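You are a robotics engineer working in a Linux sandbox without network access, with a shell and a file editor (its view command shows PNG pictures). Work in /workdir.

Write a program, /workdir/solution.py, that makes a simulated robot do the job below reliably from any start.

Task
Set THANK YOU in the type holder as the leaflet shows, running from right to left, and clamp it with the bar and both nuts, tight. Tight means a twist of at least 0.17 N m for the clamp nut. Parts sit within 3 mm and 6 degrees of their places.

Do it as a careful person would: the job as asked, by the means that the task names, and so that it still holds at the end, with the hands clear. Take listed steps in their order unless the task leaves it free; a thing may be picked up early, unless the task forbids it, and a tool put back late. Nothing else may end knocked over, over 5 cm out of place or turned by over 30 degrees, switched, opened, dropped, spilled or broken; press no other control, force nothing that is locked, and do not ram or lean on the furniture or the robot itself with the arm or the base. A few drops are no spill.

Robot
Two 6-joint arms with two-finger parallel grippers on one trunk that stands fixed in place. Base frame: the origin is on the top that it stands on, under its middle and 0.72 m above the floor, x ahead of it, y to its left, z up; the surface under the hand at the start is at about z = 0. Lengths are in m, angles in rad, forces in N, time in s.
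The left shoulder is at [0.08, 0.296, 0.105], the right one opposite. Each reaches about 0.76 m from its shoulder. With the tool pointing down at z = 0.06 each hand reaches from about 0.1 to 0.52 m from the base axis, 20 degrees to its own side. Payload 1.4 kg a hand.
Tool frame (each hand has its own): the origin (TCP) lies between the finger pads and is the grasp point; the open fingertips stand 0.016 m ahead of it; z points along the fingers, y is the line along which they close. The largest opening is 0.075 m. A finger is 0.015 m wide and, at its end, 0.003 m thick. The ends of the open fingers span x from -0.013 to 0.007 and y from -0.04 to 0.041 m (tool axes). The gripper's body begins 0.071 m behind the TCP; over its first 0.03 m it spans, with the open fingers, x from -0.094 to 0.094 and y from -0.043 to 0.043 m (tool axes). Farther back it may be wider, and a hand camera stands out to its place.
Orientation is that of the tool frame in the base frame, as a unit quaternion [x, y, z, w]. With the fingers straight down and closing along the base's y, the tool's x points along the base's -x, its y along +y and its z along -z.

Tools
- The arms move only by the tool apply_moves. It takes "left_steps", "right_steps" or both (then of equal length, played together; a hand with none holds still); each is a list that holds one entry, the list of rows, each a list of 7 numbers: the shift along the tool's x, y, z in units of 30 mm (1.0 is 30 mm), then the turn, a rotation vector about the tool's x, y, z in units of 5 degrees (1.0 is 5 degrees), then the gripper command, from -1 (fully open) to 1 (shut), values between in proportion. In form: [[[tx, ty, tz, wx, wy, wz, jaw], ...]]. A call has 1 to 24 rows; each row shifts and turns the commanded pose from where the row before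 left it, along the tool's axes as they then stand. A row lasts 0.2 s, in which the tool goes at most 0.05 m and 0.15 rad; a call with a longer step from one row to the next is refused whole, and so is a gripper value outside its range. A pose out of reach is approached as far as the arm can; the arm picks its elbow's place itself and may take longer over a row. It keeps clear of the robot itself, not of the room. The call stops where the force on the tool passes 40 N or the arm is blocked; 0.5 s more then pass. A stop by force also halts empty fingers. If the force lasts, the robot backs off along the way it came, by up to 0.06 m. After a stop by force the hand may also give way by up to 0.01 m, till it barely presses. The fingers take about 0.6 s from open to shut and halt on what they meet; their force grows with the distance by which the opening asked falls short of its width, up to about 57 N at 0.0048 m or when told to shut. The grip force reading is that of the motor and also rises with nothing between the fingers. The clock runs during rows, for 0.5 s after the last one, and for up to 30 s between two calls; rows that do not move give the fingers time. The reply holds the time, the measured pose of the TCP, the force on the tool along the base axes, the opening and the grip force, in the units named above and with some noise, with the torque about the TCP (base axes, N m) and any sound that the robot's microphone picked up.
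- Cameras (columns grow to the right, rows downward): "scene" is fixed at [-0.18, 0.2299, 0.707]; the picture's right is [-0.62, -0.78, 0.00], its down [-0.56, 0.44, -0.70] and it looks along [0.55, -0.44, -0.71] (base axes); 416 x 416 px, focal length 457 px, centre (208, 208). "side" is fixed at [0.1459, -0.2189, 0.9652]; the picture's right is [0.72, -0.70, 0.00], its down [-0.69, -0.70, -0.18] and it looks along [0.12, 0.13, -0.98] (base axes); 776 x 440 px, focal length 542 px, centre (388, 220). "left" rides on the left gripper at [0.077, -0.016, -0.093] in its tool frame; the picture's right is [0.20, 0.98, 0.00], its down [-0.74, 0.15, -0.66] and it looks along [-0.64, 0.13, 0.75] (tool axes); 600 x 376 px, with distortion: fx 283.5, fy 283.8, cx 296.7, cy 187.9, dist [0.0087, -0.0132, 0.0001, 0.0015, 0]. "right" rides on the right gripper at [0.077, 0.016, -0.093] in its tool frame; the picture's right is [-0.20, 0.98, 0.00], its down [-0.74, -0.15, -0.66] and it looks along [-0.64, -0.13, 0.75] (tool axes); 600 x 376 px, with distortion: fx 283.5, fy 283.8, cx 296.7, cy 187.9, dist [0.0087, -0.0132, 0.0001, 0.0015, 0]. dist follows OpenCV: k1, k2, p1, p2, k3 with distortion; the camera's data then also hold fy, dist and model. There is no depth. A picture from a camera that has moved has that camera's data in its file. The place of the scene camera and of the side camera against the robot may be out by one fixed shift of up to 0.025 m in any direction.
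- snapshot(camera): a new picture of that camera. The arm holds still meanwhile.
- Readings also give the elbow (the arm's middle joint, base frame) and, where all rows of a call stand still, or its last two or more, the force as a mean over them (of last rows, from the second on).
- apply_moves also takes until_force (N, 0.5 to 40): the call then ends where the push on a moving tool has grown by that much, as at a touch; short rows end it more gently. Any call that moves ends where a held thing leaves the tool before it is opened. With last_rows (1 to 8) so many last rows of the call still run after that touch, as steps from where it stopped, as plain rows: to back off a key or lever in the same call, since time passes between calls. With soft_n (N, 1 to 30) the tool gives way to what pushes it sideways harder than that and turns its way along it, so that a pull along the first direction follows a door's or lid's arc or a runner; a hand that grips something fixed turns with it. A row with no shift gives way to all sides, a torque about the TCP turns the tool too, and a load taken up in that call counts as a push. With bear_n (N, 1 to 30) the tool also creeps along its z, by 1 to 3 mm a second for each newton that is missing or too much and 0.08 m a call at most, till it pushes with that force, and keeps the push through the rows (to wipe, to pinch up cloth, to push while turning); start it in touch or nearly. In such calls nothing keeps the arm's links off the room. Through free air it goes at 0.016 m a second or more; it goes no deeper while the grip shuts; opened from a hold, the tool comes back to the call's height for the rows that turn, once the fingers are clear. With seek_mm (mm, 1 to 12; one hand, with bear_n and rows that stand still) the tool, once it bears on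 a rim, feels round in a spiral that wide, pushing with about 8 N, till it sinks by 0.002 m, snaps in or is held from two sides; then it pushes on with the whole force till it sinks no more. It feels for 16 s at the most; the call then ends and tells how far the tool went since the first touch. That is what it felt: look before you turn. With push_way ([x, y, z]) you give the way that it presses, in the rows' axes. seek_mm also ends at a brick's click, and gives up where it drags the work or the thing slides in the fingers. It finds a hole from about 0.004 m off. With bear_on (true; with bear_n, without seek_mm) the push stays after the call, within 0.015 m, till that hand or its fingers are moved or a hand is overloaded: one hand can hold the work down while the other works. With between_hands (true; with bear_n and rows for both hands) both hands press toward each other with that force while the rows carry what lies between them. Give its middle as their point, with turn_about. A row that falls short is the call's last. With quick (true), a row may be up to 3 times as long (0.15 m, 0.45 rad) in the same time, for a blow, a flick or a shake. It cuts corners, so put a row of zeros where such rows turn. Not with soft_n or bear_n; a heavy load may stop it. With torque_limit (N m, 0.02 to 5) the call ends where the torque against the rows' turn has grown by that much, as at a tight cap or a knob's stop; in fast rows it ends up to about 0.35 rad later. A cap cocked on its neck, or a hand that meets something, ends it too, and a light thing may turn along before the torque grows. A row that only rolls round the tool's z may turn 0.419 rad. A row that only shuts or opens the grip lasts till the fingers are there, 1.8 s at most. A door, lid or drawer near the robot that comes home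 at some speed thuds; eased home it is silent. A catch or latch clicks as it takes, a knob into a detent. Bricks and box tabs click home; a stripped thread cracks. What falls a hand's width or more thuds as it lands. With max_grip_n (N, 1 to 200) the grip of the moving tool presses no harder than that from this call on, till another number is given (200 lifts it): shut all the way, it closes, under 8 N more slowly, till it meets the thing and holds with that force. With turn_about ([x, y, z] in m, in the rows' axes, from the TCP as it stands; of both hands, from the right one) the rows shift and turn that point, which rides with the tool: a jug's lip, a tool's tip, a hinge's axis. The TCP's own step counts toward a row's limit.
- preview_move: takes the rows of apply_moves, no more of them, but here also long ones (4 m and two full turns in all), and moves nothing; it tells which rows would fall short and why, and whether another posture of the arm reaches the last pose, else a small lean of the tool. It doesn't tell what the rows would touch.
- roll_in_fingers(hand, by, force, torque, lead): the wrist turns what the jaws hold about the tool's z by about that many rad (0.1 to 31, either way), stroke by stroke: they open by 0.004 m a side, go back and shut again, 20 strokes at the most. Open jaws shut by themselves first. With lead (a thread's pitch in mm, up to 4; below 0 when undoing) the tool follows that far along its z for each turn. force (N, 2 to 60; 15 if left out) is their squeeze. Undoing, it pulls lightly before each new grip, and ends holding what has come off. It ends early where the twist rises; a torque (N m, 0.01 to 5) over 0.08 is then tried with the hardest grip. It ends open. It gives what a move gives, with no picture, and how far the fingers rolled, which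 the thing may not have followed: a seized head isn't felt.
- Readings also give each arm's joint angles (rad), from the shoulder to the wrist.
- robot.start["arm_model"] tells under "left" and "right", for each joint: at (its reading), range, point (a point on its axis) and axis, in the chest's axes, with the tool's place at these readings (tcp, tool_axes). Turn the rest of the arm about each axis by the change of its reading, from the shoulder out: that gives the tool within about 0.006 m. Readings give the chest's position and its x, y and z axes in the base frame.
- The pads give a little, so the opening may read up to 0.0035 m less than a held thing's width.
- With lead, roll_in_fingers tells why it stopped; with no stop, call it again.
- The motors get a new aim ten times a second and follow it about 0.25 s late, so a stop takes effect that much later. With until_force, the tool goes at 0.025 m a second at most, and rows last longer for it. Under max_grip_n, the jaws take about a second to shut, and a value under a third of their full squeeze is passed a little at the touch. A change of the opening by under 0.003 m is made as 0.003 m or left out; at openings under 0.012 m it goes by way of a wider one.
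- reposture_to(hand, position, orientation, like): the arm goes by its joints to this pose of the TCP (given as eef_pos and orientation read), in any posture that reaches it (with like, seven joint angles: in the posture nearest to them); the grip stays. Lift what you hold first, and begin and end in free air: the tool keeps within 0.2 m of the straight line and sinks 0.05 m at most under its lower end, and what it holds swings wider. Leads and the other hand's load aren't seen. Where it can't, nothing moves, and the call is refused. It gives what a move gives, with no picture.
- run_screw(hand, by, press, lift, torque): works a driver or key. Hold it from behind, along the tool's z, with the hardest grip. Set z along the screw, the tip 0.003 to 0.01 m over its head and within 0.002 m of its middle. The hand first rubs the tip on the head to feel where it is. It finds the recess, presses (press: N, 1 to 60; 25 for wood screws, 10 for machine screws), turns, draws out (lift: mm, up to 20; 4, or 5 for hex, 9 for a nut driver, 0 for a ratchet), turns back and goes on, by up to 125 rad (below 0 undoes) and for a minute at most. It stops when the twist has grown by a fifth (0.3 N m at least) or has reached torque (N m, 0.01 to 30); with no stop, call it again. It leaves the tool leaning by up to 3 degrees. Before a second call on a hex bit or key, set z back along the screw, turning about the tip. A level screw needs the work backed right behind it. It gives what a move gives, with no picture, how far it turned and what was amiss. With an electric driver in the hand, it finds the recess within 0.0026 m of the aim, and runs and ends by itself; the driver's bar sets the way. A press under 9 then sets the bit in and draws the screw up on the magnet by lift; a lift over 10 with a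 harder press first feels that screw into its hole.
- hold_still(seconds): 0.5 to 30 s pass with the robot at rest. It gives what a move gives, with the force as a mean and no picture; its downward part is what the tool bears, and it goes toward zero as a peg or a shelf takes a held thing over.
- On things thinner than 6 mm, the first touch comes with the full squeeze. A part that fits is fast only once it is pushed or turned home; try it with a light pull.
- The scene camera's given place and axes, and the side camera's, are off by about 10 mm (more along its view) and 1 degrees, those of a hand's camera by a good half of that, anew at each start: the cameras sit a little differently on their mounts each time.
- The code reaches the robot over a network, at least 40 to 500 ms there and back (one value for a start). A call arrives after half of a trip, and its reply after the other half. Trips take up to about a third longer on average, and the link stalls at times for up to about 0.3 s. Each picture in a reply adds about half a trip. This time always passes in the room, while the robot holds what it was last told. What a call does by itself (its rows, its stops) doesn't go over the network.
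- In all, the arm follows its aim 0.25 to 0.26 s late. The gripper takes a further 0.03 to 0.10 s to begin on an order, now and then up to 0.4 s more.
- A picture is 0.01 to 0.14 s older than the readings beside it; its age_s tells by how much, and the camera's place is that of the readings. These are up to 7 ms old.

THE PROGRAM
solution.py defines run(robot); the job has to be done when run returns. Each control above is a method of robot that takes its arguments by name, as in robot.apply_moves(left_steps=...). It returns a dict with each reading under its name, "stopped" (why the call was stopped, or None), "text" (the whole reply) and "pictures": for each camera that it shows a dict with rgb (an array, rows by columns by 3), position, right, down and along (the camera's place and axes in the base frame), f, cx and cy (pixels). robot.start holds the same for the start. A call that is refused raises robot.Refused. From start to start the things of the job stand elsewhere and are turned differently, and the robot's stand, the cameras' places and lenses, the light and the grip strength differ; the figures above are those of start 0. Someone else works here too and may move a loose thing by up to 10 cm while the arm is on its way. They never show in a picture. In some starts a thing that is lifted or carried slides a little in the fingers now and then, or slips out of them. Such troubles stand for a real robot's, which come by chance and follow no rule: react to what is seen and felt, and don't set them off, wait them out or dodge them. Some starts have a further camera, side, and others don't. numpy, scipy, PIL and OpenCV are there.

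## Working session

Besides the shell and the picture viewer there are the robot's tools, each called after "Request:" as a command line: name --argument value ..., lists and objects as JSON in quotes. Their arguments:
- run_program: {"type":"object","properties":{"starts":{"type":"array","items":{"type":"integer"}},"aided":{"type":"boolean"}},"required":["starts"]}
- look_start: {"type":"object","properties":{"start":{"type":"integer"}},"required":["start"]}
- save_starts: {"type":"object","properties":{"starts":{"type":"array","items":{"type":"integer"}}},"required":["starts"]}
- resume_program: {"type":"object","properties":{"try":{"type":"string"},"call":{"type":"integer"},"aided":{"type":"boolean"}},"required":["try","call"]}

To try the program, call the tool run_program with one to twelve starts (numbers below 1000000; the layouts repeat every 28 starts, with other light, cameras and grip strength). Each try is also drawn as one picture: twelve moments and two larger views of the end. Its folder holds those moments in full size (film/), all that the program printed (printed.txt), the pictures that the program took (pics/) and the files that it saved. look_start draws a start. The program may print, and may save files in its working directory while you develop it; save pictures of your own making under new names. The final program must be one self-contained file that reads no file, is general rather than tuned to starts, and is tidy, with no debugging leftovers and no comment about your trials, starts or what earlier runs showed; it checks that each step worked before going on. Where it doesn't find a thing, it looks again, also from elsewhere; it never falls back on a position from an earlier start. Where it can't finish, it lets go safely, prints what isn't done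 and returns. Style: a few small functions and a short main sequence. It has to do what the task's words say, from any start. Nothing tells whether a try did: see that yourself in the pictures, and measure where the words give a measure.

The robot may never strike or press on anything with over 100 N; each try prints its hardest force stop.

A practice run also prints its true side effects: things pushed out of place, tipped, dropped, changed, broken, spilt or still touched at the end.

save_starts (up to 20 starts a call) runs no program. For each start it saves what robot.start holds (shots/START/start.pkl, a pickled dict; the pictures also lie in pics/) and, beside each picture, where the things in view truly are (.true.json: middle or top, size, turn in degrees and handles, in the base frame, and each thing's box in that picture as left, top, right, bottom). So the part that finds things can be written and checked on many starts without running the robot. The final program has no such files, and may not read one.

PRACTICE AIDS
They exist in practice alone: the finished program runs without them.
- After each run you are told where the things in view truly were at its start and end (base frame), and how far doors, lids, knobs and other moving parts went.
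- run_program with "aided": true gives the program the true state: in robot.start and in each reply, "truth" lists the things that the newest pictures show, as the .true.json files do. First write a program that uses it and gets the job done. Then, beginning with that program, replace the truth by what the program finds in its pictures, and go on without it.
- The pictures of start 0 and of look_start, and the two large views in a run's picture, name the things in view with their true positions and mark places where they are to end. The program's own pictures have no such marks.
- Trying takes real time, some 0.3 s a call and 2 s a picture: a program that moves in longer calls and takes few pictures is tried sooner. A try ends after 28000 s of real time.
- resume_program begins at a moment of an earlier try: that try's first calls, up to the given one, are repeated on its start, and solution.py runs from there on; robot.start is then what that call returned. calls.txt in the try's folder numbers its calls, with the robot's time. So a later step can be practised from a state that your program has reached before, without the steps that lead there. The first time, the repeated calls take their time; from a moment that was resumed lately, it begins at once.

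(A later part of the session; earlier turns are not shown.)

Request:
run_program --starts '[30,31,33,36,41,43,49,56]'

```text
start 30: the program ran to its end; ended at 4 s after 2 calls; force stops 0; side effects: none; picture: runs/031_start30/film.png
truly, at the start (base frame, m): type holder middle [0.29, -0.25, 0.025], turned -90.0 degrees; blank spacer middle [0.115, -0.095, 0.01], turned 32.0 degrees; letter t type middle [0.352, -0.529, 0.012], turned -93.0 degrees; letter h type middle [0.304, -0.09, 0.02], turned -4.0 degrees; letter a type middle [0.229, -0.405, 0.02], turned -81.0 degrees; letter n type middle [0.368, -0.42, 0.02], turned -90.0 degrees; letter k type middle [0.308, -0.03, 0.02], turned -90.0 degrees; blank spacer middle [0.368, -0.03, 0.018], turned -90.0 degrees; letter y type middle [0.254, -0.545, 0.007], turned -8.0 degrees; letter o type middle [0.251, -0.095, 0.02], turned 3.0 degrees; letter u type middle [0.372, -0.141, 0.02], turned -36.0 degrees; blank spacer middle [0.389, -0.532, 0.005], turned -102.0 degrees; clamp bar middle [0.41, -0.25, 0.024], turned -90.0 degrees; clamp nut middle [0.427, -0.1, 0.012], turned 117.0 degrees; clamp nut middle [0.434, -0.454, 0.012], turned -2.0 degrees; foil type project board middle [0.335, -0.25, 0.009], turned -90.0 degrees
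truly, at the end (base frame, m): type holder middle [0.29, -0.25, 0.025], turned -90.0 degrees; blank spacer middle [0.115, -0.095, 0.01], turned 32.0 degrees; letter t type middle [0.352, -0.529, 0.012], turned -93.0 degrees; letter h type middle [0.304, -0.09, 0.02], turned -4.0 degrees; letter a type middle [0.229, -0.405, 0.02], turned -81.0 degrees; letter n type middle [0.368, -0.42, 0.02], turned -90.0 degrees; letter k type middle [0.308, -0.03, 0.02], turned -90.0 degrees; blank spacer middle [0.368, -0.03, 0.018], turned -90.0 degrees; letter y type middle [0.254, -0.545, 0.007], turned -8.0 degrees; letter o type middle [0.251, -0.095, 0.02], turned 3.0 degrees; letter u type middle [0.372, -0.141, 0.02], turned -36.0 degrees; blank spacer middle [0.389, -0.532, 0.005], turned -102.0 degrees; clamp bar middle [0.41, -0.25, 0.024], turned -90.0 degrees; clamp nut middle [0.427, -0.1, 0.012], turned 117.0 degrees; clamp nut middle [0.434, -0.454, 0.012], turned -2.0 degrees; foil type project board middle [0.335, -0.25, 0.009], turned -90.0 degrees
real 3 cpu 1 | [2] Stopped, as left hand out of reach, approached as far as the arm can. Not done: the spacer at place 1 from the right, the T at place 2 from the right, the H at place 3 from the right, the A at pla

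start 31: the program ran to its end; ended at 735 s after 391 calls; force stops 0; side effects: none; picture: runs/031_start31/film.png
truly, at the start (base frame, m): type holder middle [0.311, -0.113, 0.025], turned -45.0 degrees; blank spacer middle [0.139, -0.081, 0.005], turned 29.0 degrees; letter t type middle [0.567, -0.258, 0.015], turned 56.0 degrees; letter h type middle [0.195, 0.002, 0.02], turned 107.0 degrees; letter a type middle [0.4, -0.24, 0.02], turned -2.0 degrees; letter n type middle [0.47, -0.157, 0.02], turned 64.0 degrees; letter k type middle [0.168, 0.055, 0.02], turned -45.0 degrees; blank spacer middle [0.21, 0.097, 0.018], turned -45.0 degrees; letter y type middle [0.465, -0.375, 0.012], turned -148.0 degrees; letter o type middle [0.161, -0.023, 0.02], turned -45.0 degrees; letter u type middle [0.282, 0.028, 0.02], turned -50.0 degrees; blank spacer middle [0.563, -0.182, 0.018], turned 76.0 degrees; clamp bar middle [0.396, -0.028, 0.024], turned -45.0 degrees; clamp nut middle [0.332, 0.125, 0.004], turned 46.0 degrees; clamp nut middle [0.499, -0.08, 0.012], turned 159.0 degrees; foil type project board middle [0.343, -0.081, 0.009], turned -45.0 degrees
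truly, at the end (base frame, m): type holder middle [0.311, -0.113, 0.025], turned -45.0 degrees; blank spacer middle [0.139, -0.081, 0.005], turned 29.0 degrees; letter t type middle [0.35, -0.156, 0.032], turned -45.0 degrees; letter h type middle [0.34, -0.146, 0.032], turned -45.0 degrees; letter a type middle [0.33, -0.135, 0.032], turned -45.0 degrees; letter n type middle [0.316, -0.125, 0.035], turned -47.0 degrees; letter k type middle [0.168, 0.055, 0.02], turned -45.0 degrees; blank spacer middle [0.359, -0.163, 0.03], turned -45.0 degrees; letter y type middle [0.465, -0.375, 0.012], turned -148.0 degrees; letter o type middle [0.161, -0.023, 0.02], turned -45.0 degrees; letter u type middle [0.282, 0.028, 0.02], turned -50.0 degrees; blank spacer middle [0.563, -0.182, 0.018], turned 76.0 degrees; clamp bar middle [0.396, -0.028, 0.024], turned -45.0 degrees; clamp nut middle [0.332, 0.125, 0.004], turned 46.0 degrees; clamp nut middle [0.499, -0.08, 0.012], turned 159.0 degrees; foil type project board middle [0.343, -0.081, 0.009], turned -45.0 degrees
real 840 cpu 110 | [391] Stopped, as the N is not where it was. Not done: the N at place 5 from the right, the K at place 6 from the right, the spacer at place 7 from the right, the Y at place 8 from the right, the O at

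start 33: the program ran to its end; ended at 2368 s after 1247 calls; force stops 0; side effects: none; picture: runs/031_start33/film.png
truly, at the start (base frame, m): type holder middle [0.311, -0.113, 0.025], turned -45.0 degrees; blank spacer middle [0.116, -0.121, 0.01], turned 152.0 degrees; letter t type middle [0.555, -0.271, 0.007], turned 135.0 degrees; letter h type middle [0.203, 0.019, 0.02], turned -45.0 degrees; letter a type middle [0.383, -0.269, 0.02], turned -44.0 degrees; letter n type middle [0.515, -0.149, 0.02], turned 127.0 degrees; letter k type middle [0.168, 0.055, 0.02], turned -45.0 degrees; blank spacer middle [0.244, 0.237, 0.01], turned 114.0 degrees; letter y type middle [0.414, -0.287, 0.02], turned 177.0 degrees; letter o type middle [0.185, -0.029, 0.02], turned 54.0 degrees; letter u type middle [0.267, 0.054, 0.02], turned -3.0 degrees; blank spacer middle [0.498, -0.268, 0.018], turned 12.0 degrees; clamp bar middle [0.417, -0.026, 0.023], turned -22.0 degrees; clamp nut middle [0.327, 0.134, 0.004], turned -108.0 degrees; clamp nut middle [0.53, -0.097, 0.012], turned 92.0 degrees; foil type project board middle [0.343, -0.081, 0.009], turned -45.0 degrees
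truly, at the end (base frame, m): type holder middle [0.311, -0.113, 0.025], turned -45.0 degrees; blank spacer middle [0.358, -0.163, 0.03], turned -45.0 degrees; letter t type middle [0.444, -0.221, 0.037], turned 29.0 degrees; letter h type middle [0.203, 0.019, 0.02], turned -45.0 degrees; letter a type middle [0.383, -0.269, 0.02], turned -44.0 degrees; letter n type middle [0.515, -0.149, 0.02], turned 127.0 degrees; letter k type middle [0.168, 0.055, 0.02], turned -45.0 degrees; blank spacer middle [0.244, 0.237, 0.01], turned 114.0 degrees; letter y type middle [0.414, -0.287, 0.02], turned 177.0 degrees; letter o type middle [0.185, -0.029, 0.02], turned 54.0 degrees; letter u type middle [0.267, 0.054, 0.02], turned -3.0 degrees; blank spacer middle [0.446, -0.226, 0.019], turned -13.0 degrees; clamp bar middle [0.416, -0.028, 0.02], turned -21.0 degrees; clamp nut middle [0.327, 0.134, 0.004], turned -108.0 degrees; clamp nut middle [0.53, -0.097, 0.012], turned 92.0 degrees; foil type project board middle [0.343, -0.081, 0.009], turned -45.0 degrees
real 2571 cpu 758 | [1247] Stopped, as the T is not found. Not done: the T at place 2 from the right, the H at place 3 from the right, the A at place 4 from the right, the N at place 5 from the right, the K at place 6 fr

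start 36: the program ran to its end; ended at 762 s after 455 calls; force stops 0; side effects: none; picture: runs/031_start36/film.png
truly, at the start (base frame, m): type holder middle [0.311, -0.113, 0.025], turned -45.0 degrees; blank spacer middle [0.101, -0.129, 0.01], turned -128.0 degrees; letter t type middle [0.506, -0.257, 0.02], turned 37.0 degrees; letter h type middle [0.203, 0.019, 0.02], turned -45.0 degrees; letter a type middle [0.39, -0.287, 0.02], turned -30.0 degrees; letter n type middle [0.491, -0.192, 0.02], turned 166.0 degrees; letter k type middle [0.168, 0.055, 0.02], turned -45.0 degrees; blank spacer middle [0.278, 0.205, 0.01], turned 7.0 degrees; letter y type middle [0.437, -0.299, 0.02], turned -45.0 degrees; letter o type middle [0.18, -0.026, 0.02], turned -18.0 degrees; letter u type middle [0.271, 0.047, 0.02], turned 64.0 degrees; blank spacer middle [0.478, -0.325, 0.018], turned -173.0 degrees; clamp bar middle [0.439, 0.002, 0.014], turned -52.0 degrees; clamp nut middle [0.279, 0.112, 0.012], turned -45.0 degrees; clamp nut middle [0.535, -0.174, 0.012], turned 77.0 degrees; foil type project board middle [0.343, -0.081, 0.009], turned -45.0 degrees
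truly, at the end (base frame, m): type holder middle [0.311, -0.113, 0.025], turned -45.0 degrees; blank spacer middle [0.358, -0.164, 0.03], turned -45.0 degrees; letter t type middle [0.35, -0.156, 0.032], turned -45.0 degrees; letter h type middle [0.34, -0.146, 0.032], turned -45.0 degrees; letter a type middle [0.329, -0.135, 0.032], turned -45.0 degrees; letter n type middle [0.318, -0.124, 0.032], turned -45.0 degrees; letter k type middle [0.308, -0.111, 0.036], turned -46.0 degrees; blank spacer middle [0.278, 0.205, 0.01], turned 7.0 degrees; letter y type middle [0.437, -0.299, 0.02], turned -45.0 degrees; letter o type middle [0.18, -0.026, 0.02], turned -18.0 degrees; letter u type middle [0.271, 0.047, 0.02], turned 64.0 degrees; blank spacer middle [0.479, -0.325, 0.018], turned -173.0 degrees; clamp bar middle [0.439, 0.002, 0.014], turned -52.0 degrees; clamp nut middle [0.279, 0.112, 0.012], turned -45.0 degrees; clamp nut middle [0.535, -0.174, 0.012], turned 77.0 degrees; foil type project board middle [0.343, -0.081, 0.009], turned -45.0 degrees
real 926 cpu 156 | [455] Stopped, as the K is not where it was. Not done: the K at place 6 from the right, the spacer at place 7 from the right, the Y at place 8 from the right, the O at place 9 from the right, the U at

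start 41: the program ran to its end; ended at 510 s after 253 calls; force stops 0; side effects: type space2 is still touched; picture: runs/031_start41/film.png
truly, at the start (base frame, m): type holder middle [0.311, -0.184, 0.025], turned -45.0 degrees; blank spacer middle [0.096, -0.095, 0.01], turned -124.0 degrees; letter t type middle [0.493, -0.314, 0.02], turned -104.0 degrees; letter h type middle [0.203, -0.051, 0.02], turned -45.0 degrees; letter a type middle [0.424, -0.322, 0.02], turned 60.0 degrees; letter n type middle [0.475, -0.256, 0.02], turned -51.0 degrees; letter k type middle [0.168, -0.016, 0.02], turned -45.0 degrees; blank spacer middle [0.21, 0.027, 0.018], turned -45.0 degrees; letter y type middle [0.424, -0.391, 0.02], turned 15.0 degrees; letter o type middle [0.17, -0.118, 0.02], turned 118.0 degrees; letter u type middle [0.244, -0.017, 0.02], turned -158.0 degrees; blank spacer middle [0.537, -0.348, 0.01], turned 131.0 degrees; clamp bar middle [0.376, -0.101, 0.021], turned -62.0 degrees; clamp nut middle [0.327, 0.045, 0.011], turned -73.0 degrees; clamp nut middle [0.554, -0.179, 0.01], turned -141.0 degrees; foil type project board middle [0.343, -0.152, 0.009], turned -45.0 degrees
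truly, at the end (base frame, m): type holder middle [0.312, -0.184, 0.025], turned -45.0 degrees; blank spacer middle [0.333, -0.209, 0.029], turned -137.0 degrees; letter t type middle [0.494, -0.314, 0.02], turned -104.0 degrees; letter h type middle [0.204, -0.051, 0.02], turned -45.0 degrees; letter a type middle [0.425, -0.322, 0.02], turned 60.0 degrees; letter n type middle [0.475, -0.256, 0.02], turned -51.0 degrees; letter k type middle [0.168, -0.016, 0.02], turned -45.0 degrees; blank spacer middle [0.347, -0.222, 0.03], turned -45.0 degrees; letter y type middle [0.425, -0.391, 0.02], turned 15.0 degrees; letter o type middle [0.17, -0.118, 0.02], turned 118.0 degrees; letter u type middle [0.245, -0.017, 0.02], turned -158.0 degrees; blank spacer middle [0.369, -0.235, 0.069], turned -44.0 degrees; clamp bar middle [0.376, -0.101, 0.021], turned -62.0 degrees; clamp nut middle [0.326, 0.045, 0.012], turned -70.0 degrees; clamp nut middle [0.619, -0.17, 0.004], turned -141.0 degrees; foil type project board middle [0.343, -0.152, 0.009], turned -45.0 degrees
real 817 cpu 215 | [253] Stopped, as the spacer does not sit in the slot. Not done: the spacer at place 1 from the right, the T at place 2 from the right, the H at place 3 from the right, the A at place 4 from the right

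start 43: the program ran to its end; ended at 2377 s after 1264 calls; force stops 1, the hardest at 40 N; side effects: none; picture: runs/031_start43/film.png
truly, at the start (base frame, m): type holder middle [0.276, -0.219, 0.025], turned -45.0 degrees; blank spacer middle [0.114, -0.233, 0.01], turned 69.0 degrees; letter t type middle [0.5, -0.399, 0.007], turned -140.0 degrees; letter h type middle [0.168, -0.087, 0.02], turned -45.0 degrees; letter a type middle [0.345, -0.383, 0.02], turned -53.0 degrees; letter n type middle [0.456, -0.316, 0.02], turned -168.0 degrees; letter k type middle [0.133, -0.051, 0.02], turned -45.0 degrees; blank spacer middle [0.226, 0.115, 0.01], turned -157.0 degrees; letter y type middle [0.403, -0.425, 0.02], turned 40.0 degrees; letter o type middle [0.126, -0.129, 0.02], turned -45.0 degrees; letter u type middle [0.231, -0.046, 0.02], turned -165.0 degrees; blank spacer middle [0.562, -0.283, 0.018], turned 54.0 degrees; clamp bar middle [0.349, -0.136, 0.024], turned -56.0 degrees; clamp nut middle [0.244, 0.006, 0.012], turned -45.0 degrees; clamp nut middle [0.483, -0.248, 0.012], turned -123.0 degrees; foil type project board middle [0.308, -0.187, 0.009], turned -45.0 degrees
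truly, at the end (base frame, m): type holder middle [0.277, -0.22, 0.025], turned -45.0 degrees; blank spacer middle [0.114, -0.233, 0.01], turned 69.0 degrees; letter t type middle [0.316, -0.262, 0.032], turned -45.0 degrees; letter h type middle [0.306, -0.252, 0.032], turned -45.0 degrees; letter a type middle [0.295, -0.242, 0.032], turned -45.0 degrees; letter n type middle [0.285, -0.231, 0.032], turned -45.0 degrees; letter k type middle [0.274, -0.22, 0.032], turned -45.0 degrees; blank spacer middle [0.266, -0.212, 0.03], turned -45.0 degrees; letter y type middle [0.257, -0.203, 0.032], turned -45.0 degrees; letter o type middle [0.247, -0.193, 0.032], turned -45.0 degrees; letter u type middle [0.236, -0.182, 0.032], turned -45.0 degrees; blank spacer middle [0.324, -0.27, 0.03], turned -45.0 degrees; clamp bar middle [0.35, -0.14, 0.024], turned -59.0 degrees; clamp nut middle [0.245, 0.006, 0.012], turned -45.0 degrees; clamp nut middle [0.484, -0.249, 0.012], turned -123.0 degrees; foil type project board middle [0.309, -0.188, 0.009], turned -45.0 degrees
"solution.py", line 1326, in find
    self.inspect(part)
    ~~~~~~~~~~~~^^^^^^
  File "solution.py", line 1308, in inspect
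    self.scan(views, part.middle, .06)
    ~~~~~~~~~^^^^^^^^^^^^^^^^^^^^^^^^^
  File "solution.py", line 1282, in scan
    places = suspects(views, self.solids(), self.arm.walls)
  File "solution.py", line 1045, in suspects
    colours, counts = mosaic(views)
                      ~~~~~~^^^^^^^
  File "solution.py", line 1011, in mosaic
    return total / (counts[..., None] + 1e-9), counts
                    ~~~~~~^^^^^^^^^^^
TypeError: 'int' object is not subscriptable
real 2903 cpu 721 | TypeError: 'int' object is not subscriptable

start 49: the program ran to its end; ended at 2382 s after 1315 calls; force stops 0; side effects: none; picture: runs/031_start49/film.png
truly, at the start (base frame, m): type holder middle [0.311, -0.113, 0.025], turned -45.0 degrees; blank spacer middle [0.16, -0.099, 0.005], turned -161.0 degrees; letter t type middle [0.527, -0.246, 0.02], turned -106.0 degrees; letter h type middle [0.203, 0.019, 0.02], turned -45.0 degrees; letter a type middle [0.401, -0.263, 0.02], turned -45.0 degrees; letter n type middle [0.486, -0.179, 0.02], turned -45.0 degrees; letter k type middle [0.168, 0.055, 0.02], turned -45.0 degrees; blank spacer middle [0.21, 0.097, 0.018], turned -45.0 degrees; letter y type middle [0.437, -0.299, 0.02], turned -45.0 degrees; letter o type middle [0.161, -0.023, 0.02], turned -45.0 degrees; letter u type middle [0.246, 0.062, 0.02], turned -45.0 degrees; blank spacer middle [0.635, -0.185, 0.01], turned 58.0 degrees; clamp bar middle [0.396, -0.028, 0.024], turned -45.0 degrees; clamp nut middle [0.313, 0.149, 0.004], turned 90.0 degrees; clamp nut middle [0.576, -0.128, 0.009], turned 33.0 degrees; foil type project board middle [0.343, -0.081, 0.009], turned -45.0 degrees
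truly, at the end (base frame, m): type holder middle [0.311, -0.113, 0.025], turned -45.0 degrees; blank spacer middle [0.3, -0.105, 0.03], turned -45.0 degrees; letter t type middle [0.35, -0.156, 0.032], turned -45.0 degrees; letter h type middle [0.341, -0.146, 0.032], turned -45.0 degrees; letter a type middle [0.33, -0.135, 0.032], turned -45.0 degrees; letter n type middle [0.319, -0.124, 0.032], turned -45.0 degrees; letter k type middle [0.309, -0.114, 0.032], turned -45.0 degrees; blank spacer middle [0.406, -0.01, 0.02], turned 127.0 degrees; letter y type middle [0.292, -0.097, 0.032], turned -45.0 degrees; letter o type middle [0.281, -0.087, 0.032], turned -45.0 degrees; letter u type middle [0.27, -0.076, 0.032], turned -45.0 degrees; blank spacer middle [0.359, -0.164, 0.03], turned -45.0 degrees; clamp bar middle [0.396, -0.028, 0.024], turned -45.0 degrees; clamp nut middle [0.313, 0.149, 0.004], turned 90.0 degrees; clamp nut middle [0.577, -0.128, 0.009], turned 33.0 degrees; foil type project board middle [0.343, -0.081, 0.009], turned -45.0 degrees
real 2732 cpu 640 | [1315] Stopped, as there is no way to grip the spacer. Not done: the spacer at place 11 from the right, the bar, the right nut, the left nut.

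start 56: the program ran to its end; ended at 436 s after 244 calls; force stops 0; side effects: none; picture: runs/031_start56/film.png
truly, at the start (base frame, m): type holder middle [0.311, -0.113, 0.025], turned -45.0 degrees; blank spacer middle [0.129, -0.066, 0.01], turned 129.0 degrees; letter t type middle [0.514, -0.285, 0.02], turned 172.0 degrees; letter h type middle [0.203, 0.019, 0.02], turned -45.0 degrees; letter a type middle [0.401, -0.263, 0.02], turned -45.0 degrees; letter n type middle [0.448, -0.158, 0.02], turned 125.0 degrees; letter k type middle [0.168, 0.055, 0.02], turned -45.0 degrees; blank spacer middle [0.27, 0.184, 0.014], turned -31.0 degrees; letter y type middle [0.457, -0.342, 0.02], turned 84.0 degrees; letter o type middle [0.161, -0.023, 0.02], turned -45.0 degrees; letter u type middle [0.272, 0.033, 0.02], turned 112.0 degrees; blank spacer middle [0.499, -0.237, 0.018], turned 169.0 degrees; clamp bar middle [0.449, -0.06, 0.024], turned 143.0 degrees; clamp nut middle [0.279, 0.112, 0.012], turned -45.0 degrees; clamp nut middle [0.502, -0.117, 0.012], turned 48.0 degrees; foil type project board middle [0.343, -0.081, 0.009], turned -45.0 degrees
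truly, at the end (base frame, m): type holder middle [0.311, -0.113, 0.025], turned -45.0 degrees; blank spacer middle [0.358, -0.163, 0.03], turned -45.0 degrees; letter t type middle [0.35, -0.155, 0.032], turned -45.0 degrees; letter h type middle [0.338, -0.144, 0.036], turned -44.0 degrees; letter a type middle [0.401, -0.263, 0.02], turned -45.0 degrees; letter n type middle [0.448, -0.158, 0.02], turned 125.0 degrees; letter k type middle [0.168, 0.055, 0.02], turned -45.0 degrees; blank spacer middle [0.27, 0.184, 0.014], turned -31.0 degrees; letter y type middle [0.457, -0.342, 0.02], turned 84.0 degrees; letter o type middle [0.161, -0.023, 0.02], turned -45.0 degrees; letter u type middle [0.272, 0.033, 0.02], turned 112.0 degrees; clamp bar middle [0.449, -0.06, 0.024], turned 143.0 degrees; clamp nut middle [0.279, 0.112, 0.012], turned -45.0 degrees; clamp nut middle [0.502, -0.117, 0.012], turned 48.0 degrees; foil type project board middle [0.343, -0.081, 0.009], turned -45.0 degrees; foil type leaflet middle [0.552, 0.092, 0.133], turned -46.0 degrees
real 576 cpu 97 | [244] Stopped, as the H is not where it was. Not done: the H at place 3 from the right, the A at place 4 from the right, the N at place 5 from the right, the K at place 6 from the right, the spacer at
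```

```bash
cd /workdir; wc -l src/*; ls runs | tail -12; cat dev/o.sh; cat dev/build.py; cat dev/wrap.py; cat dev/ed.py
```

```text
  156 src/a_geometry.py
  211 src/b_view.py
  259 src/c_arm.py
  155 src/d_motion.py
  308 src/e_parts.py
  150 src/f_grips.py
  121 src/g_bench.py
  147 src/h_hands.py
  185 src/i_job.py
 1692 total
028_start39
028_start8
029_start7
030_start7
031_start30
031_start31
031_start33
031_start36
031_start41
031_start43
031_start49
031_start56
#!/bin/bash
# o.sh RUN : compact out.txt
cat /workdir/runs/$1*/out.txt | cut -c1-${2:-200} | awk '/  miss/{m=$0;n++;next} {if(n)print n,m;n=0;print}'
import sys,glob,re
src=''.join(open(f).read() for f in sorted(glob.glob('/workdir/src/*.py')))
open('/workdir/dev/main.py','w').write(src+'\ndef checkpoint(*a):pass\n')
clean=''.join(l for l in src.splitlines(True) if not l.rstrip().endswith('#DEV'))
mode=sys.argv[1] if len(sys.argv)>1 else 'main'
if mode=='final': open('/workdir/solution.py','w').write(clean)
elif mode!='none':
    exp='' if mode=='main' else open(f'/workdir/dev/{mode}.py').read()
    wrap=open('/workdir/dev/wrap.py').read()
    open('/workdir/solution.py','w').write(src+'\n'+exp+'\n'+wrap)
print(len(clean.splitlines()),'lines')
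import pickle as _pk, sys as _sys, time as _time, traceback as _tb
class _Logged:
    def __init__(s,robot):
        s._r=robot;s.start=robot.start;s.Refused=robot.Refused;s._f=open('log.pkl','wb');s.n=0;s._put('start',{},robot.start)
    def _put(s,name,kw,r):
        if isinstance(r,dict) and r.get('pictures') and name!='start':
            r=dict(r);r['pictures']={c:{k:v for k,v in p.items() if k!='rgb'} for c,p in r['pictures'].items()}
        _pk.dump((name,kw,r),s._f);s._f.flush()
    def __getattr__(s,name):
        def call(**kw):
            s.n+=1
            try: r=getattr(s._r,name)(**kw)
            except s.Refused as e:
                s._put(name,kw,str(e));raise
            s._put(name,kw,r);return r
        return call
_run=run
def run(robot):
    cv2.setNumThreads(1)
    lg=_Logged(robot);out=_sys.stdout;f=open('out.txt','w',buffering=1)
    class Tee:
        fresh=True
        def write(s,t):
            f.write((f'[{lg.n}] ' if s.fresh else '')+t);s.fresh=t.endswith('\n')
        def flush(s): pass
    _sys.stdout=Tee();t=_time.time()
    np.set_printoptions(suppress=True,linewidth=200,precision=2)
    try: _run(lg)
    except Exception: f.write(_tb.format_exc());out.write(_tb.format_exc()[-600:])
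    finally:
        _sys.stdout=out;f.close();print('real',round(_time.time()-t),'cpu',round(_time.process_time()),'|',open('out.txt').read().strip().split('\n')[-1][:200])
_SH={s.name:s for s in [*LETTERS.values(),UNREAD,SPACER,NUT,BAR]}
def checkpoint(bench,tag):
    class P(_pk.Pickler):
        def persistent_id(s,o): return 'robot' if isinstance(o,_Logged) else o.name if isinstance(o,Shape) else o.__name__ if isinstance(o,type) and globals().get(o.__name__) is o and o is not Rotation else None
    with open(f'state_{tag}.pkl','wb') as f:P(f).dump(bench)
    print('CHECKPOINT',tag,'call',bench.arm.robot.n,'t',bench.arm.reply.get('time_s'))
def restore(robot,path):
    class U(_pk.Unpickler):
        def persistent_load(s,k): return robot if k=='robot' else _SH.get(k) or globals()[k]
    return U(open(path,'rb')).load()
def sub(p,*pairs):
    p='/workdir/src/'+p;s=open(p).read()
    for a,b in zip(pairs[::2],pairs[1::2]):
        assert a in s,(p,a[:60]);s=s.replace(a,b)
    open(p,'w').write(s)
def cut(p,a,b,new=''):
    p='/workdir/src/'+p;s=open(p).read();i=s.index(a);j=s.index(b,i) if b else len(s)
    open(p,'w').write(s[:i]+new+s[j:])
```

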